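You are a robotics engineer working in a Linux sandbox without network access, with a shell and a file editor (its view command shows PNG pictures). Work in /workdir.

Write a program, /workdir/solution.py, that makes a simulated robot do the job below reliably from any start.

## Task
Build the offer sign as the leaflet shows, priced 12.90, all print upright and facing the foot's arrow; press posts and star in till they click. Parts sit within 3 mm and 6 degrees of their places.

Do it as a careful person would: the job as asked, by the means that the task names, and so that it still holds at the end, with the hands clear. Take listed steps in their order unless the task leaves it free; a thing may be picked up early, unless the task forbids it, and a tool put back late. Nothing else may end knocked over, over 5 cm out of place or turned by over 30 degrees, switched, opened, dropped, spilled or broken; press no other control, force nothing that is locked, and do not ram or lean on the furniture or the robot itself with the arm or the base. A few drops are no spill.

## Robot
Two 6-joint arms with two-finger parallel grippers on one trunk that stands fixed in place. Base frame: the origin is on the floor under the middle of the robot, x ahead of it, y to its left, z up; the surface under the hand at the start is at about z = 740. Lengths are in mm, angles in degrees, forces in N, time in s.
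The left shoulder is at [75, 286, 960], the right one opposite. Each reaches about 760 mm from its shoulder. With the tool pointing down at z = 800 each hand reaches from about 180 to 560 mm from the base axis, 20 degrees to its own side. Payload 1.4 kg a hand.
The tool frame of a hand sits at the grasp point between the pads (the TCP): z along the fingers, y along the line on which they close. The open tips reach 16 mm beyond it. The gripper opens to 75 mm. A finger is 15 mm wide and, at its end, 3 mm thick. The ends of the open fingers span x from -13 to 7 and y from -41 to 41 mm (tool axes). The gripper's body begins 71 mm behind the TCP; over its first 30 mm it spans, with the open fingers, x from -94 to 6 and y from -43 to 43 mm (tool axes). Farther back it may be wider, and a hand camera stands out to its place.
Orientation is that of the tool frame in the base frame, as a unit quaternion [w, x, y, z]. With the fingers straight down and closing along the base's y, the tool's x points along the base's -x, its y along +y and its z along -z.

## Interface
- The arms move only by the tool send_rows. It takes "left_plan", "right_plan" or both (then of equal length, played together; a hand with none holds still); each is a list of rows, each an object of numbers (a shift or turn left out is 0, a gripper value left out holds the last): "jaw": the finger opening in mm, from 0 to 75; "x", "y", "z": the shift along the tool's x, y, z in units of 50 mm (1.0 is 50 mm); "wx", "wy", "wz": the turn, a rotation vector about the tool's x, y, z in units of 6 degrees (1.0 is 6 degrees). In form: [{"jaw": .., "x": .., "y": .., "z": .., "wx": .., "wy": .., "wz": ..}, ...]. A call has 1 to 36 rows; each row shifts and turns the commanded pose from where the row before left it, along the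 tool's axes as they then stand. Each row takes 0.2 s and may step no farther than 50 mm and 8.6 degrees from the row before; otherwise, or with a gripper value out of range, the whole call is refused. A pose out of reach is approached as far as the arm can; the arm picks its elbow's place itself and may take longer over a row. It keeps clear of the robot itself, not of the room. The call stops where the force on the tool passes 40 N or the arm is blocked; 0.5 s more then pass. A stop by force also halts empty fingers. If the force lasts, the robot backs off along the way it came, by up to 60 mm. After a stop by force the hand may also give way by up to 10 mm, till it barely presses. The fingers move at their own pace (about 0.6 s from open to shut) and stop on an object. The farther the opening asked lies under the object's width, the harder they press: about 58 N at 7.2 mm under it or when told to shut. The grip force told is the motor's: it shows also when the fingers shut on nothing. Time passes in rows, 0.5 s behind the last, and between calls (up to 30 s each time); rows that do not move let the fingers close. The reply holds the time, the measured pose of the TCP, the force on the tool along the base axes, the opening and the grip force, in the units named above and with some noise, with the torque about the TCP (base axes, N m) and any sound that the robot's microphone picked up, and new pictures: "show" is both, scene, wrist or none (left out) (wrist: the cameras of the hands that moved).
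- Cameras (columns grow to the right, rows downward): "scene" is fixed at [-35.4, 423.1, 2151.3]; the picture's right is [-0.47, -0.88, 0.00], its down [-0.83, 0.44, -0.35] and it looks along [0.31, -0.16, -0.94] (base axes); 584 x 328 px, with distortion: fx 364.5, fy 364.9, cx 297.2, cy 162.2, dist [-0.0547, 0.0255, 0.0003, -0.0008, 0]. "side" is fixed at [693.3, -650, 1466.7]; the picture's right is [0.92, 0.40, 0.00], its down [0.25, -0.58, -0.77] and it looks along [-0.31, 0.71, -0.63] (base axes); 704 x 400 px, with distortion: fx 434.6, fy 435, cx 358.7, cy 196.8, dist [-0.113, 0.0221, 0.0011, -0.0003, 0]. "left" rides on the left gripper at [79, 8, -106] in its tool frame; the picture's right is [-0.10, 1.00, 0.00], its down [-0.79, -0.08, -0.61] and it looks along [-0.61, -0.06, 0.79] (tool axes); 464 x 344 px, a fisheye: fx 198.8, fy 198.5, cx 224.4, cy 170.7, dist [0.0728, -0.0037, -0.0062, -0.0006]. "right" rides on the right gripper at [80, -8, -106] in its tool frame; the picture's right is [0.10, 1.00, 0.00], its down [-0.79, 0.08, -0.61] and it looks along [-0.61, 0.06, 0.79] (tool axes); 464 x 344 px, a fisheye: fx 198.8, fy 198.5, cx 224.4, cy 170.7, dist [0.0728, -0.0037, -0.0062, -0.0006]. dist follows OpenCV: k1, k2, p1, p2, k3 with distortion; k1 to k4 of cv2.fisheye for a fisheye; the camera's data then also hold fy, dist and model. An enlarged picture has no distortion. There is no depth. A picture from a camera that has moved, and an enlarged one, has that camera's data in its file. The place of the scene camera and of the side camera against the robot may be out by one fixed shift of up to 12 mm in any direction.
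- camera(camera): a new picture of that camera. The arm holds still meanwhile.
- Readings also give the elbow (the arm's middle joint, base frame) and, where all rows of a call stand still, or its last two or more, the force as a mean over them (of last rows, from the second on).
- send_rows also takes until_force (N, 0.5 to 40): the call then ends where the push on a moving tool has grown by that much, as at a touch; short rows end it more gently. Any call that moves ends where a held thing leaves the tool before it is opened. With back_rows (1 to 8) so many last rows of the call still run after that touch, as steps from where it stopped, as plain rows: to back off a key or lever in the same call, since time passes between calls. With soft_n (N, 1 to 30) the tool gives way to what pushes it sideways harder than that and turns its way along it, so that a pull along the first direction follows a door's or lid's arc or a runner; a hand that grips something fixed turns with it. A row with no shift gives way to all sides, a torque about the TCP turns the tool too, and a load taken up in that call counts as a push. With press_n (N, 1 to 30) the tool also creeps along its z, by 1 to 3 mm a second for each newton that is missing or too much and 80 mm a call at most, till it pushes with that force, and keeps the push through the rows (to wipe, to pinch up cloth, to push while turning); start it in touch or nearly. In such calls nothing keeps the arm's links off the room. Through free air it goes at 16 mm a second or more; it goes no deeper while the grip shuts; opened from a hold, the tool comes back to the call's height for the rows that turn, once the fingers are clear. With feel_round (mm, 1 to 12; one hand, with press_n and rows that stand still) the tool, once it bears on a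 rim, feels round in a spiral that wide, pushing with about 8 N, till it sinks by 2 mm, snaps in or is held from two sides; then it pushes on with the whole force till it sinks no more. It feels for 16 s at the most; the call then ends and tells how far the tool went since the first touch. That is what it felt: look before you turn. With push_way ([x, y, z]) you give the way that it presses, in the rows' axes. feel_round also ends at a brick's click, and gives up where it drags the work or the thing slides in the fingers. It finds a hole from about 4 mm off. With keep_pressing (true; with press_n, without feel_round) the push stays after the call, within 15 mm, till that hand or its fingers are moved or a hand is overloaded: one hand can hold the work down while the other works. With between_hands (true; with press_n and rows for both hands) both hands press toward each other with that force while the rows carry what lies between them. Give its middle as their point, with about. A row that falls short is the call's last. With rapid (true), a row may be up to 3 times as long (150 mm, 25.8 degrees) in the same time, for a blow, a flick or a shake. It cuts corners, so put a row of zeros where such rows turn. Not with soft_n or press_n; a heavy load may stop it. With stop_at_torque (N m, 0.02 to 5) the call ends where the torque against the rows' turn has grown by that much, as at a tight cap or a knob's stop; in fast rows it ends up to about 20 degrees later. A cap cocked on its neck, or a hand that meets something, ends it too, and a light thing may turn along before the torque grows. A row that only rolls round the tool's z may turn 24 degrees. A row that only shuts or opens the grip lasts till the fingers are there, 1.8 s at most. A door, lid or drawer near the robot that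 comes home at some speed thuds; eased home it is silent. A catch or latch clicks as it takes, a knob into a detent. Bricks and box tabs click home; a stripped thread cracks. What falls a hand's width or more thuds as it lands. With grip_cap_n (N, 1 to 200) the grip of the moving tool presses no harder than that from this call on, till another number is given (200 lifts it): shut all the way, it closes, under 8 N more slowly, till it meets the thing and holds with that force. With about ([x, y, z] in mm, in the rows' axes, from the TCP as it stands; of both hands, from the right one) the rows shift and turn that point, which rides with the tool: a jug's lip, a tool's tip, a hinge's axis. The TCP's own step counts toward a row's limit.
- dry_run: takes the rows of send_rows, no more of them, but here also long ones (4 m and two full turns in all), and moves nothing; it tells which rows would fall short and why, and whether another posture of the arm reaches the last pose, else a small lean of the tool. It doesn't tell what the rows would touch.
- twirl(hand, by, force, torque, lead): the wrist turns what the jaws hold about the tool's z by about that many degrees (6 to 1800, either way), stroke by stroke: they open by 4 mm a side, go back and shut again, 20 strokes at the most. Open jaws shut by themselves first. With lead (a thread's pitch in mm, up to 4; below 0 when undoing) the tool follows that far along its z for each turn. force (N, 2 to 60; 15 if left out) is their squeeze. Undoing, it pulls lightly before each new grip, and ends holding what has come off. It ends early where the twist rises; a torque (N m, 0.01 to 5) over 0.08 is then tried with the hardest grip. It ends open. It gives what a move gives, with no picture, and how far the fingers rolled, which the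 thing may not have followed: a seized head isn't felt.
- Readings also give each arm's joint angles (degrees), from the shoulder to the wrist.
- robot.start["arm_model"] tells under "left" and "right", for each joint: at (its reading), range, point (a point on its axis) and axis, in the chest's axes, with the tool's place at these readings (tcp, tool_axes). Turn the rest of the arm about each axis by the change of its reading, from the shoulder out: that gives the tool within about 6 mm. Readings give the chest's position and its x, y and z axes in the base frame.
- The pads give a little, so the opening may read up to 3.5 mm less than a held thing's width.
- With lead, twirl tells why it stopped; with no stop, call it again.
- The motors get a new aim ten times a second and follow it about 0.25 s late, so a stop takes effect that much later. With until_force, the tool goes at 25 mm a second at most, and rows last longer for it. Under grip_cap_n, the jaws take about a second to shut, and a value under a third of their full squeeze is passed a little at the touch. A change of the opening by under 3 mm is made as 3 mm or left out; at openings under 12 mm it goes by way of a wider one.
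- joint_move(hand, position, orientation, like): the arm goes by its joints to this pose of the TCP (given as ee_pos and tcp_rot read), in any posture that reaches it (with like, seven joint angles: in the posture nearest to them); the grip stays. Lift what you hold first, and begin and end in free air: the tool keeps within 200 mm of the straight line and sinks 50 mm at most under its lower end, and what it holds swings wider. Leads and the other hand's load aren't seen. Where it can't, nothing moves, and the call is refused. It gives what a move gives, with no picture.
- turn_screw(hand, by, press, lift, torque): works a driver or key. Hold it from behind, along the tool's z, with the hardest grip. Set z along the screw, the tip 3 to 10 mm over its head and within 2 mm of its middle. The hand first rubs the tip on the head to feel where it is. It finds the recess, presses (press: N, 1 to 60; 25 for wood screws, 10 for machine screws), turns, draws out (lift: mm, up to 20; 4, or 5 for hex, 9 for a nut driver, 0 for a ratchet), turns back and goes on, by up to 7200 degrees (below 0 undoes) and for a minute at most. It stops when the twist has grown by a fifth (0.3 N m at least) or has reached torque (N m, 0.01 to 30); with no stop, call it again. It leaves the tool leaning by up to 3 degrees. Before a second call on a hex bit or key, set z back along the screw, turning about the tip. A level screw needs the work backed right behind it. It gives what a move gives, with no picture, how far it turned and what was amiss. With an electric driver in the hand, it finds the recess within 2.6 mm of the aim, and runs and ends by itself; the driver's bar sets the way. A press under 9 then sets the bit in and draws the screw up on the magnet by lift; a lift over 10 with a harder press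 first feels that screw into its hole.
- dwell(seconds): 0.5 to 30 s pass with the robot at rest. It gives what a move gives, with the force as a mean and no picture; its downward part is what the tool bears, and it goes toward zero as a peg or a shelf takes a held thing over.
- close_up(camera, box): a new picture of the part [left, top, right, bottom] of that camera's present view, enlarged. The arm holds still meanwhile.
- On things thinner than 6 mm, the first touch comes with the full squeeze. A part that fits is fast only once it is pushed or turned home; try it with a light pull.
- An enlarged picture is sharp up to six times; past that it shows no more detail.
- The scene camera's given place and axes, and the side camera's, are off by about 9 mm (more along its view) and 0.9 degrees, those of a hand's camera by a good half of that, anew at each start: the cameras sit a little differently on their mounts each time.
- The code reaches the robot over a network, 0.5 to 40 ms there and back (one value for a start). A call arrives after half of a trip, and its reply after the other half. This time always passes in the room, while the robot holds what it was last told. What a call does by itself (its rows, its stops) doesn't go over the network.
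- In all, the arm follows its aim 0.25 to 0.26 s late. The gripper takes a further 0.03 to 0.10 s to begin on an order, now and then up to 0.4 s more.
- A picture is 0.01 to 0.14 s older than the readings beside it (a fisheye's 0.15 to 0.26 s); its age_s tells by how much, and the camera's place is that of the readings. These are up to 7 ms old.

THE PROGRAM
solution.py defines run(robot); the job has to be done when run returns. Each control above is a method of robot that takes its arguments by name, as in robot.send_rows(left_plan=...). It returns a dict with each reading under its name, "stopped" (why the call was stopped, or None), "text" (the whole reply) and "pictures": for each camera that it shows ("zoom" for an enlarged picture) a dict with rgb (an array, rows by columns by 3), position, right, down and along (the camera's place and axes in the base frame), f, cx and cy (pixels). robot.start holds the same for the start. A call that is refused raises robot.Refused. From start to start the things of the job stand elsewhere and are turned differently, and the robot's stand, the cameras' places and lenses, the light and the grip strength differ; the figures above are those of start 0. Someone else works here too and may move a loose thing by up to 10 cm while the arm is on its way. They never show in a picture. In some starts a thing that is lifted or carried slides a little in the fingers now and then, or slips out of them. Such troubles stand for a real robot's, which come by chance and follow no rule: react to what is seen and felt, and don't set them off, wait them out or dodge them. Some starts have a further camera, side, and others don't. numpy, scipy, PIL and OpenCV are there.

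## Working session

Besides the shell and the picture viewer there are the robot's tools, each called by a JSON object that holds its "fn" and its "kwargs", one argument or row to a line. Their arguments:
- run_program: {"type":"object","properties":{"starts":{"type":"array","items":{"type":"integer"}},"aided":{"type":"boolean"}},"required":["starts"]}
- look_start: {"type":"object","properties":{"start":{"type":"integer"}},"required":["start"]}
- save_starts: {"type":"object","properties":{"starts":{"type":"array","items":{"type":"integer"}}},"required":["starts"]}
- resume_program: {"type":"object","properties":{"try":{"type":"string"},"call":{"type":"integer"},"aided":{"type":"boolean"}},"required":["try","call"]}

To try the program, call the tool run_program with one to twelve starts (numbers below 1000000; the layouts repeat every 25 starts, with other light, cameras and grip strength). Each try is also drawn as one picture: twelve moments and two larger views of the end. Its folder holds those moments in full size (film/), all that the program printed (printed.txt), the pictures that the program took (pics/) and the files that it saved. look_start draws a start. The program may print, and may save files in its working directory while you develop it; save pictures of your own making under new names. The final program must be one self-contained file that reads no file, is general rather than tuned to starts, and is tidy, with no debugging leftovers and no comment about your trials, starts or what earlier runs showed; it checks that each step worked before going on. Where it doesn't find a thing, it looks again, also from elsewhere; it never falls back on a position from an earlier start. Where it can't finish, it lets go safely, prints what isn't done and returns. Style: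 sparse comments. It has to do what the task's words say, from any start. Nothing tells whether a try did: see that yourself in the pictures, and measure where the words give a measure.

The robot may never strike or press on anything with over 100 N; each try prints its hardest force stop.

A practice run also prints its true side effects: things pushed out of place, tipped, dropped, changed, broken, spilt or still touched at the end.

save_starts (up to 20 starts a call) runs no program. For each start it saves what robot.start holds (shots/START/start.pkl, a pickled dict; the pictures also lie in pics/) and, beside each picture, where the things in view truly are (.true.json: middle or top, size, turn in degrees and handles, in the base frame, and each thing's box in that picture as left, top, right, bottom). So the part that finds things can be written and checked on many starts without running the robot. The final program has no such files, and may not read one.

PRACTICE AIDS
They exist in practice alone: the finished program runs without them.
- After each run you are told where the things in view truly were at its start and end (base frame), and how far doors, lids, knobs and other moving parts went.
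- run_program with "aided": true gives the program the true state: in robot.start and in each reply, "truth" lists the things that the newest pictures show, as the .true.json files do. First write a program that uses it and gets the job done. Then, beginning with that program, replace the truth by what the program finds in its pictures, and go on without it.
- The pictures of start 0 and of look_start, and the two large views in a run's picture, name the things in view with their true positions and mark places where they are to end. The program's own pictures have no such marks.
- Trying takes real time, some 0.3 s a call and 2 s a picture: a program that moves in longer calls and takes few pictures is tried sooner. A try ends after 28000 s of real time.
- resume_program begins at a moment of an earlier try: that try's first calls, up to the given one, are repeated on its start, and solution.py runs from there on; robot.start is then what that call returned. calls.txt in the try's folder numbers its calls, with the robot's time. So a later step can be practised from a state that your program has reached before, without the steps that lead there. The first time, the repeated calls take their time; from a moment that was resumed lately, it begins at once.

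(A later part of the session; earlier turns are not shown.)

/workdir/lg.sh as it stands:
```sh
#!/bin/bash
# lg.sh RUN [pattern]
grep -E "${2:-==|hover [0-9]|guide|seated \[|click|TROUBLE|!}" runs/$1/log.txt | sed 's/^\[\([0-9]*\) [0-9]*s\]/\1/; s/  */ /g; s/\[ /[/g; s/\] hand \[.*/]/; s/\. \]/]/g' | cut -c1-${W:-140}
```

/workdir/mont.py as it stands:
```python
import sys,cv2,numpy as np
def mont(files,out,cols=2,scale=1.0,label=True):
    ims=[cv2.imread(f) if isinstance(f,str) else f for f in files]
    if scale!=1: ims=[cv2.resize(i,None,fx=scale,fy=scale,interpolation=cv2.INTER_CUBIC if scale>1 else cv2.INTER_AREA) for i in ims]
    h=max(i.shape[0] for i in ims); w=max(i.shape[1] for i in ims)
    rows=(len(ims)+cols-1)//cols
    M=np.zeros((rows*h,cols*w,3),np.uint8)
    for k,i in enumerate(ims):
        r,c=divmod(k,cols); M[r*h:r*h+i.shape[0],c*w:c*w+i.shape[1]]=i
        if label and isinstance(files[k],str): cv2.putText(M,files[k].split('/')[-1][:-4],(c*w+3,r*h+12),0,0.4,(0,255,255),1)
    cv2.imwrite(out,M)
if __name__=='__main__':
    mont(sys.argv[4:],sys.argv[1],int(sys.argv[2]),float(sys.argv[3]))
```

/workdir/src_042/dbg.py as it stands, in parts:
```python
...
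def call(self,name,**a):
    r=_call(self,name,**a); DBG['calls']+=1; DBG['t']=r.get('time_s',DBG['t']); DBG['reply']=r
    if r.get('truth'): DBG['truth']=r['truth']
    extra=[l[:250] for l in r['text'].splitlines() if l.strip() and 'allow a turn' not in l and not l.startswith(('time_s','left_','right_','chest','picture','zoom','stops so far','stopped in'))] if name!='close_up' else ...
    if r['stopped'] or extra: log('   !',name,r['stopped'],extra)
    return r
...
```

{"fn": "run_program", "kwargs": {
  "starts": [50,51,54,55,56,57,59,61],
  "aided": true
}}

```text
start 50: the program ran to its end; ended at 2473 s after 1463 calls; force stops 0; side effects: none; picture: runs/044_start50/film.png
truly, at the start (base frame, mm): sign foot middle [600.0, -85.0, 757.0], turned -161.0 degrees; name slat middle [457.0, 279.0, 769.0], turned -62.0 degrees; header slat middle [506.0, 306.0, 769.0], turned -62.0 degrees; price cassette middle [270.0, 434.0, 778.0], turned -92.0 degrees; figure nine tile middle [259.0, -129.0, 780.0], turned -76.0 degrees; figure one tile middle [293.0, -265.0, 780.0], turned -76.0 degrees; figure zero tile middle [321.0, -113.0, 780.0], turned -76.0 degrees; figure two tile middle [338.0, -181.0, 780.0], turned -76.0 degrees; top rail middle [384.0, 67.0, 749.0], turned -12.0 degrees; sign post middle [521.0, -327.0, 846.0], turned -121.0 degrees; sign post middle [563.0, -258.0, 846.0], turned -121.0 degrees; sale star middle [409.0, 253.0, 788.0], turned -62.0 degrees; figure five tile middle [276.0, -197.0, 780.0], turned -76.0 degrees; figure seven tile middle [355.0, -249.0, 780.0], turned -76.0 degrees; tile block middle [307.0, -189.0, 751.0], turned -76.0 degrees; post block middle [542.0, -292.0, 757.0], turned -121.0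 degrees
truly, at the end (base frame, mm): sign foot middle [274.0, 178.0, 757.0], turned 82.0 degrees; name slat middle [273.0, 178.0, 795.0], turned 82.0 degrees; header slat middle [272.0, 178.0, 913.0], turned 83.0 degrees; price cassette middle [273.0, 178.0, 854.0], turned 82.0 degrees; figure nine tile middle [276.0, 201.0, 856.0], turned 82.0 degrees; figure one tile middle [264.0, 113.0, 856.0], turned 82.0 degrees; figure zero tile middle [281.0, 244.0, 856.0], turned 82.0 degrees; figure two tile middle [270.0, 154.0, 856.0], turned 82.0 degrees; top rail middle [383.0, 16.0, 749.0], turned 92.0 degrees; sign post middle [288.0, 291.0, 850.0], turned -98.0 degrees; sign post middle [259.0, 73.0, 851.0], turned -97.0 degrees; sale star middle [410.0, 241.0, 791.0], turned -61.0 degrees; end cap middle [299.0, -632.0, 751.0], turned -178.0 degrees
[208 483s] DROP post [ 558.3 -102.   887.4]
[551 1050s] DROP tile [ 395.8 -146.4  967.6]
[897 1633s] DROP top rail [410.3 283.4 945. ]
Had to stop: the top rail does not go in
Not done: top rail, star

start 51: the program ran to its end; ended at 2230 s after 1152 calls; force stops 0; side effects: none; picture: runs/044_start51/film.png
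truly, at the start (base frame, mm): sign foot middle [463.0, 50.0, 757.0], turned 78.0 degrees; name slat middle [522.0, 376.0, 769.0], turned -77.0 degrees; header slat middle [575.0, 389.0, 769.0], turned -77.0 degrees; price cassette middle [359.0, 323.0, 778.0], turned -77.0 degrees; figure nine tile middle [477.0, -215.0, 780.0], turned -87.0 degrees; figure one tile middle [484.0, -355.0, 780.0], turned -87.0 degrees; figure zero tile middle [541.0, -212.0, 780.0], turned -87.0 degrees; figure two tile middle [544.0, -281.0, 780.0], turned -87.0 degrees; top rail middle [314.0, 8.0, 749.0], turned -104.0 degrees; sign post middle [703.0, -273.0, 846.0], turned -127.0 degrees; sign post middle [751.0, -208.0, 846.0], turned -127.0 degrees; sale star middle [468.0, 363.0, 788.0], turned -77.0 degrees; end cap middle [349.0, -682.0, 751.0], turned -178.0 degrees; end cap middle [409.0, -682.0, 751.0], turned -178.0 degrees; figure five tile middle [481.0, -285.0, 780.0], turned -87.0 degrees; figure seven tile middle [548.0, -351.0, 780.0], turned -87.0 degrees
truly, at the end (base frame, mm): sign foot middle [389.0, 3.0, 757.0], turned 105.0 degrees; name slat middle [389.0, 4.0, 795.0], turned 105.0 degrees; header slat middle [389.0, 4.0, 913.0], turned 105.0 degrees; price cassette middle [389.0, 3.0, 854.0], turned 105.0 degrees; figure nine tile middle [383.0, 26.0, 856.0], turned 106.0 degrees; figure one tile middle [406.0, -62.0, 856.0], turned 105.0 degrees; figure zero tile middle [373.0, 67.0, 856.0], turned 105.0 degrees; figure two tile middle [395.0, -20.0, 856.0], turned 106.0 degrees; top rail middle [389.0, 3.0, 945.0], turned 105.0 degrees; sign post middle [417.0, -99.0, 851.0], turned -75.0 degrees; sign post middle [362.0, 106.0, 851.0], turned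 -75.0 degrees; sale star middle [397.0, 52.0, 792.0], turned 94.0 degrees
[303 646s] DROP name slat [530.6 291.8 899.8]
[811 1510s] DROP star [ 412.    50.5 1024.4]
Had to stop: no hand can get at the star
Not done: star

start 54: the program ran to its end; ended at 2111 s after 1243 calls; force stops 0; side effects: none; picture: runs/044_start54/film.png
truly, at the start (base frame, mm): sign foot middle [549.0, 43.0, 757.0], turned 147.0 degrees; name slat middle [468.0, 427.0, 769.0], turned -79.0 degrees; header slat middle [522.0, 437.0, 769.0], turned -79.0 degrees; price cassette middle [287.0, 373.0, 778.0], turned -87.0 degrees; figure nine tile middle [423.0, -150.0, 780.0], turned -88.0 degrees; figure one tile middle [428.0, -290.0, 780.0], turned -88.0 degrees; figure zero tile middle [487.0, -147.0, 780.0], turned -88.0 degrees; figure two tile middle [490.0, -217.0, 780.0], turned -88.0 degrees; top rail middle [293.0, -24.0, 749.0], turned 81.0 degrees; sign post middle [662.0, -312.0, 846.0], turned -57.0 degrees; sign post middle [618.0, -244.0, 846.0], turned -57.0 degrees; sale star middle [414.0, 416.0, 788.0], turned -79.0 degrees; end cap middle [349.0, -632.0, 751.0], turned -178.0 degrees; end cap middle [409.0, -632.0, 751.0], turned -178.0 degrees; figure seven tile middle [492.0, -287.0, 780.0], turned -88.0 degrees; figure five tile middle [426.0, -220.0, 780.0], turned -88.0 degrees
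truly, at the end (base frame, mm): sign foot middle [402.0, 67.0, 757.0], turned 173.0 degrees; name slat middle [403.0, 66.0, 795.0], turned 173.0 degrees; header slat middle [402.0, 66.0, 913.0], turned 173.0 degrees; price cassette middle [403.0, 66.0, 854.0], turned 173.0 degrees; figure nine tile middle [378.0, 70.0, 856.0], turned 173.0 degrees; figure one tile middle [468.0, 57.0, 856.0], turned 172.0 degrees; figure zero tile middle [336.0, 74.0, 856.0], turned 173.0 degrees; figure two tile middle [427.0, 63.0, 856.0], turned 173.0 degrees; top rail middle [402.0, 67.0, 945.0], turned -7.0 degrees; sign post middle [297.0, 80.0, 851.0], turned -7.0 degrees; sign post middle [507.0, 53.0, 851.0], turned -8.0 degrees; sale star middle [402.0, 67.0, 983.0], turned 173.0 degrees
[219 518s] DROP post [552.7 -20.2 903.9]
[1053 1772s] DROP header slat [491.6 184.2 933.7]
The sign is built.

start 55: the program ran to its end; ended at 1755 s after 972 calls; force stops 0; side effects: none; picture: runs/044_start55/film.png
truly, at the start (base frame, mm): sign foot middle [340.0, 16.0, 757.0], turned 43.0 degrees; name slat middle [480.0, 297.0, 769.0], turned -100.0 degrees; header slat middle [535.0, 288.0, 769.0], turned -100.0 degrees; price cassette middle [239.0, 313.0, 778.0], turned -96.0 degrees; figure nine tile middle [307.0, -181.0, 780.0], turned -105.0 degrees; figure one tile middle [270.0, -317.0, 780.0], turned -105.0 degrees; figure zero tile middle [369.0, -198.0, 780.0], turned -105.0 degrees; figure two tile middle [350.0, -266.0, 780.0], turned -105.0 degrees; top rail middle [555.0, -90.0, 749.0], turned 100.0 degrees; sign post middle [695.0, -253.0, 846.0], turned -64.0 degrees; sign post middle [659.0, -181.0, 846.0], turned -64.0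 degrees; sale star middle [426.0, 306.0, 788.0], turned -100.0 degrees; figure five tile middle [288.0, -249.0, 780.0], turned -105.0 degrees; tile block middle [319.0, -257.0, 751.0], turned -105.0 degrees; figure seven tile middle [332.0, -333.0, 780.0], turned -105.0 degrees; slat block middle [480.0, 297.0, 750.0], turned -100.0 degrees
truly, at the end (base frame, mm): sign foot middle [361.0, 77.0, 757.0], turned -5.0 degrees; name slat middle [361.0, 77.0, 795.0], turned -5.0 degrees; header slat middle [361.0, 77.0, 913.0], turned -5.0 degrees; price cassette middle [361.0, 77.0, 854.0], turned -5.0 degrees; figure nine tile middle [384.0, 75.0, 856.0], turned -5.0 degrees; figure one tile middle [294.0, 84.0, 856.0], turned -5.0 degrees; figure zero tile middle [427.0, 71.0, 856.0], turned -5.0 degrees; figure two tile middle [337.0, 78.0, 856.0], turned -5.0 degrees; top rail middle [361.0, 77.0, 945.0], turned 175.0 degrees; sign post middle [256.0, 87.0, 851.0], turned -5.0 degrees; sign post middle [467.0, 67.0, 851.0], turned -5.0 degrees; sale star middle [361.0, 77.0, 983.0], turned -5.0 degrees; figure seven tile middle [333.0, -334.0, 780.0], turned -106.0 degrees; figure five tile middle [290.0, -249.0, 780.0], turned -106.0 degrees
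[266 534s] DROP name slat [ 362.3   82.7 1023.8]
[706 1290s] DROP top rail [464.3 -62.6 865.3]
The sign is built.

start 56: the program ran to its end; ended at 1771 s after 961 calls; force stops 0; side effects: none; picture: runs/044_start56/film.png
truly, at the start (base frame, mm): sign foot middle [546.0, -121.0, 757.0], turned 163.0 degrees; name slat middle [554.0, 270.0, 769.0], turned -94.0 degrees; header slat middle [609.0, 267.0, 769.0], turned -94.0 degrees; price cassette middle [436.0, 280.0, 778.0], turned -95.0 degrees; figure nine tile middle [425.0, -261.0, 780.0], turned -92.0 degrees; figure one tile middle [419.0, -401.0, 780.0], turned -92.0 degrees; figure zero tile middle [488.0, -264.0, 780.0], turned -92.0 degrees; figure two tile middle [485.0, -334.0, 780.0], turned -92.0 degrees; top rail middle [526.0, 63.0, 749.0], turned 8.0 degrees; sign post middle [643.0, -470.0, 846.0], turned -129.0 degrees; sign post middle [693.0, -408.0, 846.0], turned -129.0 degrees; sale star middle [499.0, 274.0, 788.0], turned -94.0 degrees; figure five tile middle [422.0, -331.0, 780.0], turned -92.0 degrees; figure seven tile middle [482.0, -404.0, 780.0], turned -92.0 degrees; slat block middle [554.0, 270.0, 750.0], turned -94.0 degrees; tile block middle [454.0, -332.0, 751.0], turned -92.0 degrees
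truly, at the end (base frame, mm): sign foot middle [435.0, 21.0, 757.0], turned -72.0 degrees; name slat middle [435.0, 21.0, 795.0], turned -72.0 degrees; header slat middle [435.0, 22.0, 913.0], turned -72.0 degrees; price cassette middle [435.0, 22.0, 854.0], turned -72.0 degrees; figure nine tile middle [443.0, -2.0, 856.0], turned -72.0 degrees; figure one tile middle [414.0, 85.0, 856.0], turned -72.0 degrees; figure zero tile middle [455.0, -42.0, 856.0], turned -72.0 degrees; figure two tile middle [428.0, 44.0, 856.0], turned -72.0 degrees; top rail middle [435.0, 20.0, 945.0], turned -72.0 degrees; sign post middle [403.0, 122.0, 851.0], turned -72.0 degrees; sign post middle [468.0, -80.0, 851.0], turned -72.0 degrees; sale star middle [435.0, 20.0, 983.0], turned -72.0 degrees
[267 541s] DROP name slat [504.5 151.5 933.5]
[436 865s] DROP price cassette [448.3 103.7 951.2]
The sign is built.

start 57: the program ran to its end; ended at 2297 s after 1210 calls; force stops 0; side effects: none; picture: runs/044_start57/film.png
truly, at the start (base frame, mm): sign foot middle [535.0, 142.0, 757.0], turned 51.0 degrees; name slat middle [539.0, 424.0, 769.0], turned -107.0 degrees; header slat middle [592.0, 408.0, 769.0], turned -107.0 degrees; price cassette middle [385.0, 451.0, 778.0], turned -85.0 degrees; figure nine tile middle [384.0, -116.0, 780.0], turned -93.0 degrees; figure one tile middle [376.0, -256.0, 780.0], turned -93.0 degrees; figure zero tile middle [448.0, -120.0, 780.0], turned -93.0 degrees; figure two tile middle [444.0, -190.0, 780.0], turned -93.0 degrees; top rail middle [340.0, 186.0, 749.0], turned -96.0 degrees; sign post middle [596.0, -130.0, 846.0], turned -71.0 degrees; sign post middle [569.0, -54.0, 846.0], turned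 -71.0 degrees; sale star middle [487.0, 440.0, 788.0], turned -107.0 degrees; end cap middle [349.0, -582.0, 751.0], turned -178.0 degrees; figure seven tile middle [440.0, -260.0, 780.0], turned -93.0 degrees; end cap middle [409.0, -582.0, 751.0], turned -178.0 degrees; figure five tile middle [380.0, -186.0, 780.0], turned -93.0 degrees
truly, at the end (base frame, mm): sign foot middle [385.0, 57.0, 757.0], turned 156.0 degrees; name slat middle [386.0, 57.0, 795.0], turned 156.0 degrees; header slat middle [386.0, 57.0, 913.0], turned 156.0 degrees; price cassette middle [386.0, 56.0, 854.0], turned 156.0 degrees; figure nine tile middle [364.0, 66.0, 856.0], turned 157.0 degrees; figure one tile middle [447.0, 30.0, 856.0], turned 156.0 degrees; figure zero tile middle [324.0, 83.0, 856.0], turned 156.0 degrees; figure two tile middle [408.0, 47.0, 856.0], turned 156.0 degrees; top rail middle [384.0, 57.0, 945.0], turned 156.0 degrees; sign post middle [288.0, 100.0, 851.0], turned -23.0 degrees; sign post middle [482.0, 14.0, 851.0], turned -24.0 degrees; sale star middle [284.0, 170.0, 771.0], turned -157.0 degrees
[300 595s] DROP price cassette [412.4 321.4 874. ]
[655 1196s] DROP header slat [562.4 258.  894.2]
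[804 1471s] DROP star [486.8 255.9 936. ]
Had to stop: the star has fallen and is not to be found
Not done: star

start 59: the program ran to its end; ended at 1851 s after 971 calls; force stops 0; side effects: none; picture: runs/044_start59/film.png
truly, at the start (base frame, mm): sign foot middle [540.0, 65.0, 757.0], turned 58.0 degrees; name slat middle [478.0, 427.0, 769.0], turned -65.0 degrees; header slat middle [528.0, 450.0, 769.0], turned -65.0 degrees; price cassette middle [304.0, 296.0, 778.0], turned -84.0 degrees; figure nine tile middle [400.0, -184.0, 780.0], turned -62.0 degrees; figure one tile middle [465.0, -308.0, 780.0], turned -62.0 degrees; figure zero tile middle [457.0, -154.0, 780.0], turned -62.0 degrees; figure two tile middle [490.0, -216.0, 780.0], turned -62.0 degrees; top rail middle [385.0, 120.0, 749.0], turned -91.0 degrees; sign post middle [748.0, -204.0, 846.0], turned -58.0 degrees; sign post middle [705.0, -137.0, 846.0], turned -58.0 degrees; sale star middle [428.0, 404.0, 788.0], turned -65.0 degrees; figure five tile middle [433.0, -246.0, 780.0], turned -62.0 degrees; tile block middle [461.0, -231.0, 751.0], turned -62.0 degrees; figure seven tile middle [522.0, -278.0, 780.0], turned -62.0 degrees; slat block middle [478.0, 427.0, 750.0], turned -65.0 degrees
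truly, at the end (base frame, mm): sign foot middle [402.0, 56.0, 757.0], turned 3.0 degrees; name slat middle [401.0, 56.0, 795.0], turned 3.0 degrees; header slat middle [401.0, 56.0, 913.0], turned 3.0 degrees; price cassette middle [401.0, 56.0, 854.0], turned -177.0 degrees; figure nine tile middle [425.0, 57.0, 856.0], turned 3.0 degrees; figure one tile middle [334.0, 52.0, 856.0], turned 3.0 degrees; figure zero tile middle [467.0, 59.0, 856.0], turned 3.0 degrees; figure two tile middle [377.0, 54.0, 856.0], turned 3.0 degrees; top rail middle [402.0, 57.0, 945.0], turned 3.0 degrees; sign post middle [296.0, 50.0, 851.0], turned 3.0 degrees; sign post middle [507.0, 62.0, 851.0], turned 3.0 degrees; sale star middle [402.0, 57.0, 983.0], turned 3.0 degrees
[410 836s] DROP tile [453.8  30.  951.3]
[828 1580s] DROP top rail [492.6 212.9 846.6]
The sign is built.

start 61: the program ran to its end; ended at 711 s after 358 calls; force stops 0; side effects: none; picture: runs/044_start61/film.png
truly, at the start (base frame, mm): sign foot middle [421.0, 118.0, 757.0], turned 89.0 degrees; name slat middle [449.0, 394.0, 769.0], turned -90.0 degrees; header slat middle [504.0, 394.0, 769.0], turned -90.0 degrees; price cassette middle [281.0, 411.0, 778.0], turned -89.0 degrees; figure nine tile middle [316.0, -141.0, 780.0], turned -75.0 degrees; figure one tile middle [353.0, -276.0, 780.0], turned -75.0 degrees; figure zero tile middle [377.0, -124.0, 780.0], turned -75.0 degrees; figure two tile middle [396.0, -191.0, 780.0], turned -75.0 degrees; top rail middle [588.0, 229.0, 749.0], turned -83.0 degrees; sign post middle [623.0, -318.0, 846.0], turned -90.0 degrees; sign post middle [623.0, -238.0, 846.0], turned -90.0 degrees; sale star middle [394.0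, 394.0, 788.0], turned -90.0 degrees; figure five tile middle [334.0, -208.0, 780.0], turned -75.0 degrees; tile block middle [365.0, -200.0, 751.0], turned -75.0 degrees; figure seven tile middle [414.0, -259.0, 780.0], turned -75.0 degrees; slat block middle [449.0, 394.0, 750.0], turned -90.0 degrees
truly, at the end (base frame, mm): sign foot middle [393.0, 28.0, 757.0], turned 140.0 degrees; name slat middle [393.0, 28.0, 799.0], turned 139.0 degrees; header slat middle [504.0, 394.0, 769.0], turned -90.0 degrees; price cassette middle [281.0, 411.0, 778.0], turned -89.0 degrees; figure nine tile middle [316.0, -141.0, 780.0], turned -75.0 degrees; figure one tile middle [353.0, -276.0, 780.0], turned -75.0 degrees; figure zero tile middle [377.0, -124.0, 780.0], turned -75.0 degrees; figure two tile middle [396.0, -191.0, 780.0], turned -75.0 degrees; top rail middle [588.0, 229.0, 749.0], turned -83.0 degrees; sign post middle [474.0, -41.0, 851.0], turned -41.0 degrees; sign post middle [312.0, 97.0, 851.0], turned -41.0 degrees; sale star middle [394.0, 394.0, 788.0], turned -90.0 degrees
[103 255s] DROP post [476.9   4.7 911.5]
Had to stop: no hand can take up the name slat
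Not done: name slat, price cassette, tile, tile, tile, tile, header slat, top rail, star
```

```bash
cd /workdir; grep -E "which way|print|TROUBLE|stock \[|== price|hunt|found" runs/044_start59/log.txt | cut -c1-200 | head -30; echo; W=170 ./lg.sh 044_start61 "==|hover [0-9]|guide|seated|guesses|TROUBLE|!|foot goal|hunt" | sed -n '/== name/,$p' | head -50
```

```text
[46 106s]   fit#15 print d3.8 leaf 77/77 slatb 76/76 names 75/54 heads 86/44 star 43/41
[47 106s]   which way [19.2  8.2  8.3  8.2] [70.9  0.  24.5  0. ]
[50 110s]   fit#16 print d3.0 foot 76/65 slatb 81/81 names 59/59 star 63/63 top  84/75 pricc 70/70
[51 110s]   which way [67.5 67.6] [0. 0.]
[54 117s]   fit#17 print d1.9 top  56/56 pricc 78/67
[55 117s]   which way [66.8 69.1] [ 0.  62.3]
[58 124s]   fit#18 print d2.2 leaf 88/88 names 67/67 heads 91/60
[59 124s]   which way [41.8  7.4  7.4  7.4] [94.3  0.  59.4  0. ]
[62 129s]   fit#19 print d1.8 leaf 27/27 foot 75/75 slatb 62/62 postb 81/81 top  90/90
[63 129s]   which way [62.6 -3.4 19.3 -2.4] [88.7  0.   0.   0. ]
[98 223s] TROUBLE the foot is not where it was 
[108 238s] stock [('foot', False, array([ 12.3, -52.1,   0.5]))]
[292 660s] == price cassette left m21 x-25 z14 yaw-0 p15 r0 s24 [-1.  0.]
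[413 839s] TROUBLE dropped on purpose 
[454 916s] hunt tile ['0.40', '-0.00', '-0.00', '-0.18'] place -0.68
[470 952s]   which way [69.3 32.4 32.4 32.5] [96.8  0.  32.7  0. ]
[470 952s]   fit#117 found d2.7 tile 66/63
[470 952s] found 0.45 0.66 [375.3  12.5 754. ] up [  0.2 -10.    0.1] true [[375.0, 17.0, 754.0]]
[470 952s] TROUBLE no hand can get at the tile 
[508 1020s] hunt tile ['0.41', '-0.00', '-0.00', '-0.12'] place -0.69
[524 1056s]   which way [70.6 33.9 34.4 34.1] [96.4  0.  28.4  0. ]
[524 1056s]   fit#134 found d2.7 tile 67/67
[524 1056s] found 0.41 0.67 [375.6  12.8 753.8] up [  0. -10.  -0.] true [[375.0, 17.0, 754.0]]
[572 1161s] hunt tile ['0.76', '-0.00', '-0.00', '-0.16'] place -0.69
[587 1192s]   which way [33.7 33.7 71.2 33.7] [28.2  0.  97.8  0. ]
[587 1192s]   fit#149 found d3.3 tile 66/66
[587 1192s] found 0.79 0.66 [373.5 -12.1 750.3] up [ 2.6 -9.6 -0.5] true [[374.0, -8.0, 750.0]]
[611 1251s]   which way [51.7 17.9 17.8 17.9] [93.8  0.  26.9  0. ]
[831 1584s] TROUBLE dropped on purpose 
[871 1658s] hunt top rail ['0.70', '0.70', '0.70', '-0.01'] place -0.75

272 == name slat left m19 x60 z32 yaw180 p10 r0 s36 [1. 0.]
287 guesses [14.3 8.2 5.2 -1.7 0. 1.9 -1.5]
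293 guesses [20.5 14.9 9.8 -9.2 -6.1 -6.7 -8.9]
299 hover 6 miss 0.7 seen [0.3 0.1 -0.2] at [-2.2 0.1 -5.1]
300 guide -8 0 0 0 0.8 0 1 [0.3 -1.2 9.5] [0.1 -0.3 0.4]
301 guide -127 0 0 0 0 0 0 [-1. -0.1 130.4] [0.3 -0.6 -0]
307 fit#72 seated d4.8 foot 67/67 tileb 75/75 tile 49/49 post 83/83 names 86/86 post 77/77 top 23/23
307 guesses [-3.6 -13.1 -2.9]
307 seated [0. 0.3 5. -0.8 -1.4 -0.8] [0. 0.3 5. -0.8 -1.4 -0.8]
307 foot goal None
307 TROUBLE no hand can take up the name slat 
319 foot goal None
319 TROUBLE no hand can take up the name slat 
326 foot goal None
326 TROUBLE no hand can take up the name slat 
333 foot goal None
333 TROUBLE no hand can take up the name slat 
340 foot goal None
340 TROUBLE no hand can take up the name slat 
347 foot goal None
347 TROUBLE no hand can take up the name slat 
354 foot goal None
354 TROUBLE no hand can take up the name slat 
```

```bash
cd /workdir; R=runs/044_start59; ls $R/pics | sed -n 24,44p | tr '\n' ' '; sed -n 49,56p $R/calls.txt | cut -c1-100; sed -n 25,75p src/a_geom.py | grep -A8 "def tool"; for f in runs/04[024]_*/log.txt runs/039*/log.txt; do grep -E "which way \[[^ ]+ +[^ ]+ *\] " $f | head -3 | sed 's/.*way//' | tr '\n' ' '; echo -n "| "; done
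```

```text
025_zoom.png 031_zoom.json 031_zoom.png 035_zoom.json 035_zoom.png 038_zoom.json 038_zoom.png 043_zoom.json 043_zoom.png 046_zoom.json 046_zoom.png 054_zoom.json 054_zoom.png 061_zoom.json 061_zoom.png 062_zoom.json 062_zoom.png 065_zoom.json 065_zoom.png 066_zoom.json 066_zoom.png 49 110.3 s send_rows
50 110.3 s close_up
51 110.5 s close_up
52 111.5 s joint_move
53 117.0 s send_rows
54 117.0 s close_up
55 117.2 s close_up
56 118.2 s joint_move
 [70.6 70.6] [0. 0.]  [61.4 61.4] [0. 0.]  [98.5 63.4] [95.  0.] |  [72.7 72.7] [0. 0.]  [57.4 57.4] [ 0.  14.4]  [65.7 65.3] [0. 0.] |  [97. 58.] [99.1  0. ]  [157.6 124.2] [93.  0.]  [22.1 22.1] [47.  0.] |  [87.6 48.3] [99.5  0. ] |  [70.9 70.8] [0. 0.]  [54.7 54.6] [0. 0.]  [103.7  66.9] [96.8  0. ] |  [91.9 52.2] [99.7  0. ] |  [98.5 59.4] [99.  0.]  [112.5 152.2] [ 0.  99.9]  [95.3 59. ] [97.  0.] |  [84.3 44.4] [100.   0.] |  [93.2 53.8] [99.4  0. ] |  [86.9 47.5] [99.5  0. ] |  [73.4 73.7] [0. 0.]  [55.9 55.5] [0. 0.]  [98.5 60. ] [98.5  0. ] |  [97.9 58.4] [99.5  0. ] |  [106.8  67.9] [98.9  0. ] |  [53.5 53.6] [0. 0.]  [81.2 41.6] [99.6  0. ] |  [99.8 64.7] [95.1  0. ] |  [99.9 60.1] [99.8  0. ] |  [94.  59.9] [94.1  0. ] |  [97.6 57.9] [99.7  0. ] |  [101.8  67.9] [94.  0.] |  [73.4 73.4] [0. 0.]  [59.8 59.8] [0. 0.]  [68.3 68.2] [0. 0.] |  [93.4 53.8] [99.7  0. ]  [234.3 195.3] [99.1  0. ]  [208.2 173.1] [95.1  0. ] |  [100.3  61.5] [98.8  0. ]  [88.3 88.6] [19.3  0. ]  [71.4 31.9] [99.4  0. ] |  [67.5 67.6] [0. 0.]  [66.8 69.1] [ 0.  62.3] |  [105.2  68.2] [97.  0.] |  [101.   61.4] [99.6  0. ] |  [94.8 55.1] [99.7  0. ] |  [97.5 58.5] [99.  0.] |  [87.3 48.2] [99.5  0. ] |  [93.7 53.9] [99.7  0. ] |  [86.5 46.5] [100.   0.] | 
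```

```bash
cd /workdir; grep -lE "which way \[[0-9. ]+\] \[0\. 0\.\]" runs/04[024]_*/log.txt | tr '\n' ' '; R=runs/044_start59; ls runs/044_start5[05]/*print* | tr '\n' ' '; python3 mont.py v/m.png 3 0.75 $R/o_016_print* $R/o_017_print* $(ls runs/044_start55/*print* | sed -n 2,4p) $(ls runs/044_start56/*print* | sed -n 2p)
```

```text
runs/040_start0/log.txt runs/040_start10/log.txt runs/040_start4/log.txt runs/042_start30/log.txt runs/042_start34/log.txt runs/044_start55/log.txt runs/044_start59/log.txt runs/044_start50/o_018_print_left.jpg runs/044_start50/o_019_print_left.jpg runs/044_start50/o_020_print_left.jpg runs/044_start50/o_021_print_left.jpg runs/044_start50/printed.txt runs/044_start55/o_015_print_left.jpg runs/044_start55/o_016_print_left.jpg runs/044_start55/o_017_print_left.jpg runs/044_start55/o_018_print_left.jpg runs/044_start55/o_019_print_left.jpg runs/044_start55/o_020_print_right.jpg runs/044_start55/printed.txt 
```

View /workdir/v/m.png

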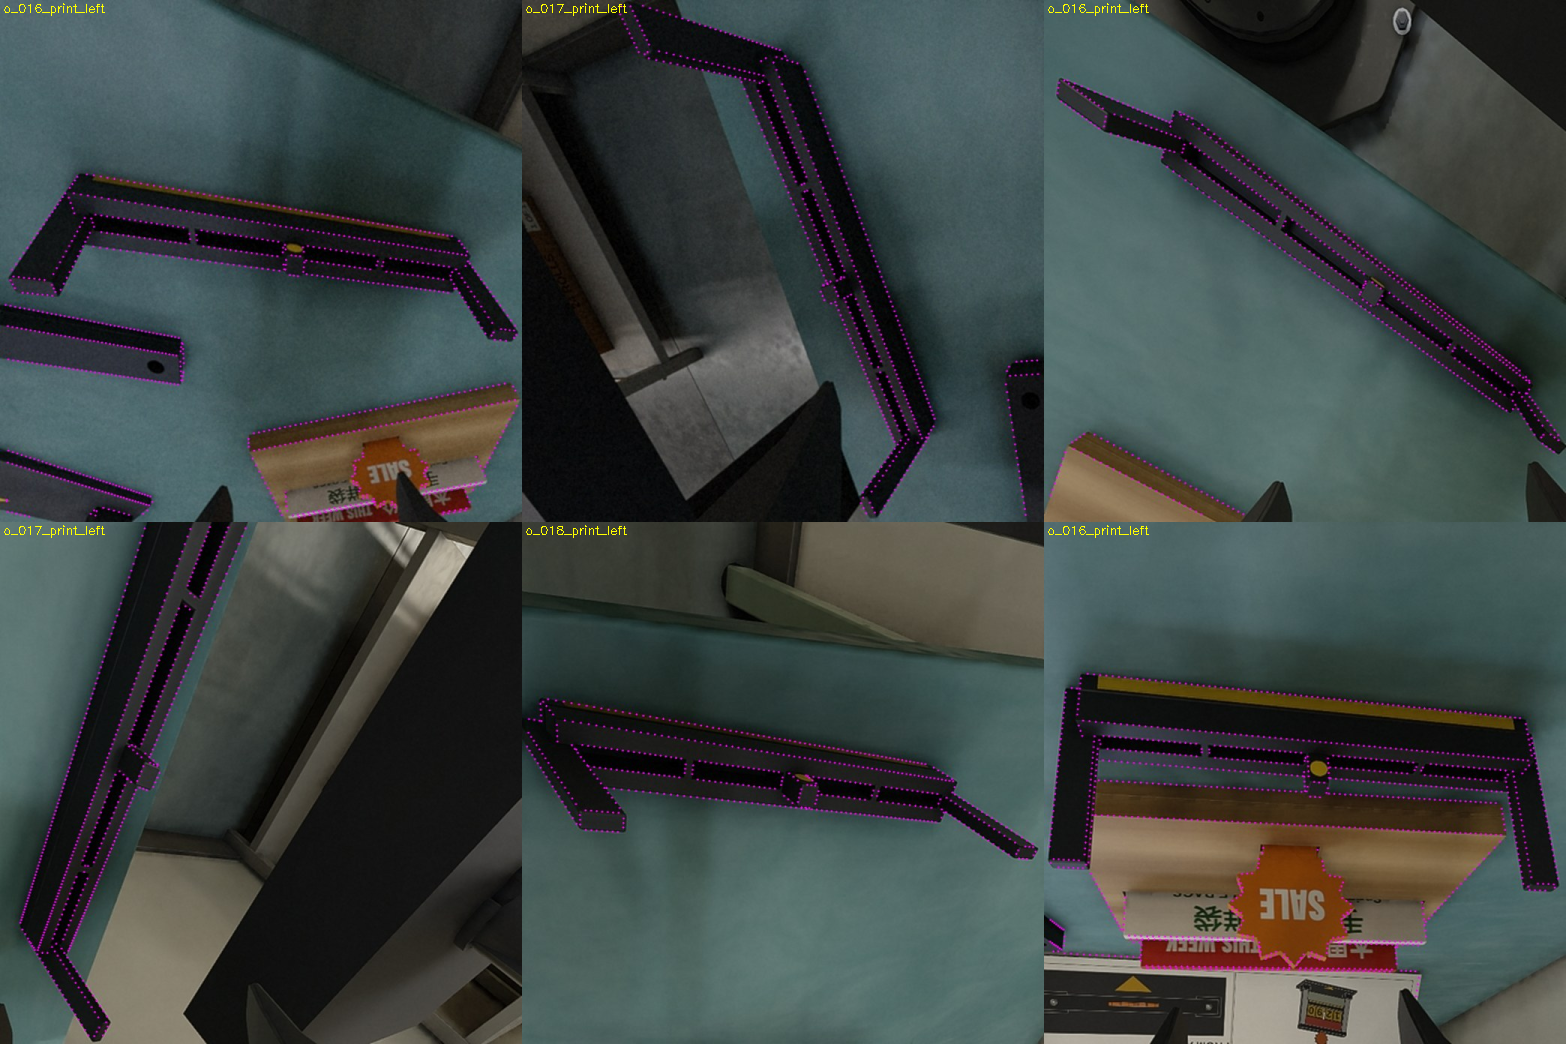

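```bash
cd /workdir; W=175 ./lg.sh 044_start50 "==|guide|seated \[|TROUBLE|!|foot goal|foot at|stroke|hunt|found [0-9]|holds|stock \[|DROP" | sed -n '/DROP top rail/,$p' | head -48
```

```text
897 DROP top rail [410.3 283.4 945]
898 ! send_rows None ['head pan, tilt: [8.0, 60.8]', 'heard: thud']
899 ! send_rows None ['head pan, tilt: [8.0, 60.8]']
900 ! send_rows None ['head pan, tilt: [8.0, 60.8]']
900 TROUBLE dropped on purpose 
901 ! send_rows None ['head pan, tilt: [8.0, 60.8]']
902 ! send_rows None ['head pan, tilt: [8.0, 60.8]']
903 ! send_rows None ['head pan, tilt: [8.0, 60.8]']
904 ! send_rows None ['head pan, tilt: [8.0, 60.8]']
905 ! joint_move None ['head pan, tilt: [8.0, 60.8]']
906 ! send_rows None ['head pan, tilt: [8.0, 60.8]']
913 ! joint_move None ['head pan, tilt: [8.0, 60.8]']
914 ! send_rows None ['head pan, tilt: [8.0, 60.8]']
916 ! joint_move None ['head pan, tilt: [8.0, 60.8]']
917 ! send_rows None ['head pan, tilt: [8.0, 60.8]']
919 ! joint_move None ['head pan, tilt: [8.0, 60.8]']
920 ! send_rows None ['head pan, tilt: [8.0, 60.8]']
922 ! joint_move None ['head pan, tilt: [8.0, 60.8]']
923 ! send_rows None ['head pan, tilt: [8.0, 60.8]']
925 ! joint_move None ['head pan, tilt: [8.0, 60.8]']
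926 ! send_rows None ['head pan, tilt: [8.0, 60.8]']
927 ! joint_move None ['head pan, tilt: [8.0, 60.8]']
928 ! send_rows None ['head pan, tilt: [8.0, 60.8]']
930 ! joint_move None ['head pan, tilt: [8.0, 60.8]']
931 ! send_rows None ['head pan, tilt: [8.0, 60.8]']
933 ! joint_move None ['head pan, tilt: [8.0, 60.8]']
934 ! send_rows None ['head pan, tilt: [8.0, 60.8]']
936 ! joint_move None ['head pan, tilt: [8.0, 60.8]']
937 ! send_rows None ['head pan, tilt: [8.0, 60.8]']
939 ! joint_move None ['head pan, tilt: [8.0, 60.8]']
940 ! send_rows None ['head pan, tilt: [8.0, 60.8]']
940 hunt top rail ['0.44', '0.43', '0.42', '0.38'] place -0.65
941 ! joint_move None ['head pan, tilt: [8.0, 60.8]']
942 ! send_rows None ['head pan, tilt: [8.0, 60.8]']
945 ! joint_move None ['head pan, tilt: [8.0, 60.8]']
946 ! send_rows None ['head pan, tilt: [8.0, 60.8]']
949 ! joint_move None ['head pan, tilt: [8.0, 60.8]']
950 ! send_rows None ['head pan, tilt: [8.0, 60.8]']
953 ! joint_move None ['head pan, tilt: [8.0, 60.8]']
954 ! send_rows None ['head pan, tilt: [8.0, 60.8]']
954 found 0.52 0.64 [374. 296.7 770.8] up [-0.1 -10. 0] true [[363.0, 298.0, 771.0]]
954 == lift left 66 m4 tilt 0
955 ! joint_move None ['head pan, tilt: [8.0, 60.8]']
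956 ! send_rows None ['head pan, tilt: [8.0, 60.8]']
958 ! send_rows None ['head pan, tilt: [8.0, 60.8]']
960 ! send_rows None ['head pan, tilt: [8.0, 60.8]']
961 ! send_rows None ['head pan, tilt: [8.0, 60.8]']
962 ! send_rows None ['head pan, tilt: [8.0, 60.8]']
```

```bash
cd /workdir; for s in 51 57; do W=200 ./lg.sh 044_start$s "==|TROUBLE|hunt|found|raked|DROP" | sed -n '/DROP star/,$p' | head -14; echo; done; W=200 ./lg.sh 044_start59 "== rake|raked"; ls runs/044_start5[17]/h_* | tr '\n' ' '
```

```text
811 DROP star [412. 50.5 1024.4]
814 TROUBLE dropped on purpose 
854 hunt star ['0.17', '-0.00', '-0.13', '-0.23'] place -0.69
868 fit#203 found d3.8 star 63/63
868 found 0.46 0.63 [400.2 45.6 791.7] up [-0. -1.6 9.9] true [[397.0, 52.0, 792.0]]
868 TROUBLE no hand can get at the star 
906 hunt star ['0.16', '-0.00', '-0.20', '-0.21'] place -0.69
921 fit#220 found d3.4 star 46/43
921 found 0.38 0.46 [400.5 46.1 792.8] up [-0.1 -1.7 9.9] true [[397.0, 52.0, 792.0]]
921 TROUBLE no hand can get at the star 
959 hunt star ['0.07', '-0.00', '-0.10', '-0.21'] place -0.69
974 fit#237 found d2.2 star 68/68
974 found 0.49 0.68 [400.2 45.9 792] up [-0. -1.7 9.9] true [[397.0, 52.0, 792.0]]
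974 TROUBLE no hand can get at the star 

804 DROP star [486.8 255.9 936]
807 TROUBLE dropped on purpose 
847 hunt star ['0.51', '-0.00', '-0.00', '-0.12'] place -0.77
863 fit#217 found d2.0 star 30/30
863 found 0.52 0.30 [282. 174.6 781.1] up [-0.6 -0. -10] true [[284.0, 170.0, 771.0]]
878 fit#223 found d0.7 star 3/3
878 found -0.26 0.03 [892.5 602.6 746.7] up [-2.1 9.8 0.3] true []
890 fit#228 found d1.4 star 5/5
890 found -0.28 0.05 [893.4 601.5 749] up [1.2 9.8 1.7] true []
890 TROUBLE the star has fallen and is not to be found 
928 hunt star ['0.51', '-0.00', '-0.00', '-0.10'] place -0.76
942 fit#244 found d3.5 star 24/24
942 found 0.52 0.24 [282.4 174. 780.9] up [0.5 0.1 -10] true [[284.0, 170.0, 771.0]]
954 fit#249 found d0.0 

524 == rake left 30.979658927537418 [-22. -82.1 0] [230.5 0.1 -2.5] 70.75 [16.9 0. 5.4]
535 raked [-18.7 2. 15.6 -0.1 -3.4 1.3]
runs/044_start51/h_01_far.jpg runs/044_start51/h_02_near.jpg runs/044_start51/h_03_far.jpg runs/044_start51/h_04_near.jpg runs/044_start51/h_05_far.jpg runs/044_start51/h_06_near.jpg runs/044_start51/h_07_far.jpg runs/044_start51/h_08_near.jpg runs/044_start51/h_09_far.jpg runs/044_start51/h_10_near.jpg runs/044_start51/h_11_near.jpg runs/044_start51/h_12_far.jpg runs/044_start51/h_13_near.jpg runs/044_start51/h_14_far.jpg runs/044_start51/h_15_near.jpg runs/044_start57/h_01_far.jpg runs/044_start57/h_02_near.jpg runs/044_start57/h_03_far.jpg runs/044_start57/h_04_near.jpg runs/044_start57/h_05_far.jpg runs/044_start57/h_06_near.jpg runs/044_start57/h_07_near.jpg runs/044_start57/h_08_near.jpg runs/044_start57/h_09_far.jpg runs/044_start57/h_10_near.jpg runs/044_start57/h_11_near.jpg runs/044_start57/h_12_near.jpg runs/044_start57/h_13_far.jpg runs/044_start57/h_14_near.jpg runs/044_start57/h_15_near.jpg runs/044_start57/h_16_near.jpg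 runs/044_start57/h_17_far.jpg runs/044_start57/h_18_near.jpg runs/044_start57/h_19_near.jpg runs/044_start57/h_20_near.jpg runs/044_start57/h_21_far.jpg runs/044_start57/h_22_near.jpg runs/044_start57/h_23_near.jpg runs/044_start57/h_24_near.jpg runs/044_start57/h_25_far.jpg runs/044_start57/h_26_near.jpg runs/044_start57/h_27_near.jpg runs/044_start57/h_28_near.jpg 
```

```bash
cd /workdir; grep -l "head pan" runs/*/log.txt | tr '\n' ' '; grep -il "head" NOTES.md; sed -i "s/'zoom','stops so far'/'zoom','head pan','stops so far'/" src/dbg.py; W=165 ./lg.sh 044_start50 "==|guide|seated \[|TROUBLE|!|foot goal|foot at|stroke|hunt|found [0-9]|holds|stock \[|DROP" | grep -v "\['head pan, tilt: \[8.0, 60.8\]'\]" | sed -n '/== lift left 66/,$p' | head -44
```

```text
runs/044_start50/log.txt runs/044_start55/log.txt NOTES.md
954 == lift left 66 m4 tilt 0
974 holds left 66 off 9.6 direct -inf value -7
974 == pass right 155 m22
994 holds right 155 off 0.5 direct -inf value 2
994 == pass left 27 m47
1018 holds left 27 off 3.5 direct 27 value 27
1018 == top rail left m27 x0 z12 yaw180 p30 r0 s0 [0. 0.]
1035 guide -8 0 0 0 0.8 0 1 [-0.2 -2.5 -1.7] [-1. 0.1 0.1]
1048 guide -8 0 0 0 0.8 0 1 [0.4 -3.3 -1.4] [-1.1 0.2 0.2]
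1063 guide -8 0 0 0 0.8 0 1 [-1.1 -2.1 -1.7] [-0.8 0.1 -0.1]
1078 guide -8 0 0 0 0.8 0 1 [-0.6 -2.1 -0.9] [-1.1 0.2 0.1]
1081 TROUBLE the top rail does not go in 
1093 == top rail left m27 x0 z12 yaw180 p30 r0 s0 [0. 0.]
1110 guide -8 0 0 0 0.8 0 1 [0.3 -2.3 -1.7] [-1.4 0. 0.3]
1123 guide -8 0 0 0 0.8 0 1 [-0.6 -2.5 -1.8] [-1.1 0.2 0.2]
1138 guide -8 0 0 0 0.8 0 1 [-0.7 -3.6 -1.5] [-1.4 0.1 0.2]
1151 guide -8 0 0 0 0.8 0 1 [-2. -3.6 -1.9] [-1.5 0.3 0.3]
1154 TROUBLE the top rail does not go in 
1166 == top rail left m27 x0 z12 yaw180 p30 r0 s0 [0. 0.]
1183 guide -8 0 0 0 0.8 0 1 [0.1 -1.1 2.7] [-0.8 -0. 0.2]
1197 guide -8 0 0 0 0.8 0 1 [0. -1.3 1.1] [-0.7 0. -0.1]
1209 guide -8 0 0 0 0.8 0 1 [-1.7 -2.7 -1.1] [-1. 0.3 -0.1]
1222 guide -8 0 0 0 0.8 0 1 [-1. -1.3 -0] [-0.5 0.2 -0.1]
1225 TROUBLE the top rail does not go in 
1237 == top rail left m27 x0 z12 yaw180 p30 r0 s0 [0. 0.]
1254 guide -8 0 0 0 0.8 0 1 [0. -1.3 3.5] [-1. -0.3 -0.2]
1268 guide -8 0 0 0 0.8 0 1 [0.3 -1.1 -0.6] [-1.1 -0.1 0]
1281 guide -8 0 0 0 0.8 0 1 [-1.3 -2.8 -1.5] [-1. 0.2 -0.1]
1296 guide -8 0 0 0 0.8 0 1 [-1. -3.6 -0.8] [-0.6 0.4 0.2]
1299 TROUBLE the top rail does not go in 
1311 == top rail left m27 x0 z12 yaw180 p30 r0 s0 [0. 0.]
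1328 guide -8 0 0 0 0.8 0 1 [-0.6 -1.7 -0.6] [-0.5 0.2 -0.2]
1343 guide -8 0 0 0 0.8 0 1 [0.4 -0.4 1.9] [-0.5 -0. -0]
1357 guide -8 0 0 0 0.8 0 1 [0.4 -0.9 0.2] [-0.6 0.1 0.2]
1372 guide -8 0 0 0 0.8 0 1 [-0.3 -3.4 -1.3] [-0.8 0. -0.1]
1375 TROUBLE the top rail does not go in 
1387 == top rail left m27 x0 z12 yaw180 p30 r0 s0 [0. 0.]
1404 guide -8 0 0 0 0.8 0 1 [0.6 -4.2 -1.9] [-1.7 0.1 0.3]
1418 guide -8 0 0 0 0.8 0 1 [0.2 -1.6 -0.2] [-1. 0.3 0.2]
1430 guide -8 0 0 0 0.8 0 1 [0.3 -2.7 -1.7] [-1.1 0.2 0.6]
1443 guide -8 0 0 0 0.8 0 1 [0.3 -1.6 2.8] [-0.5 0.1 -0]
1446 TROUBLE the top rail does not go in 
```

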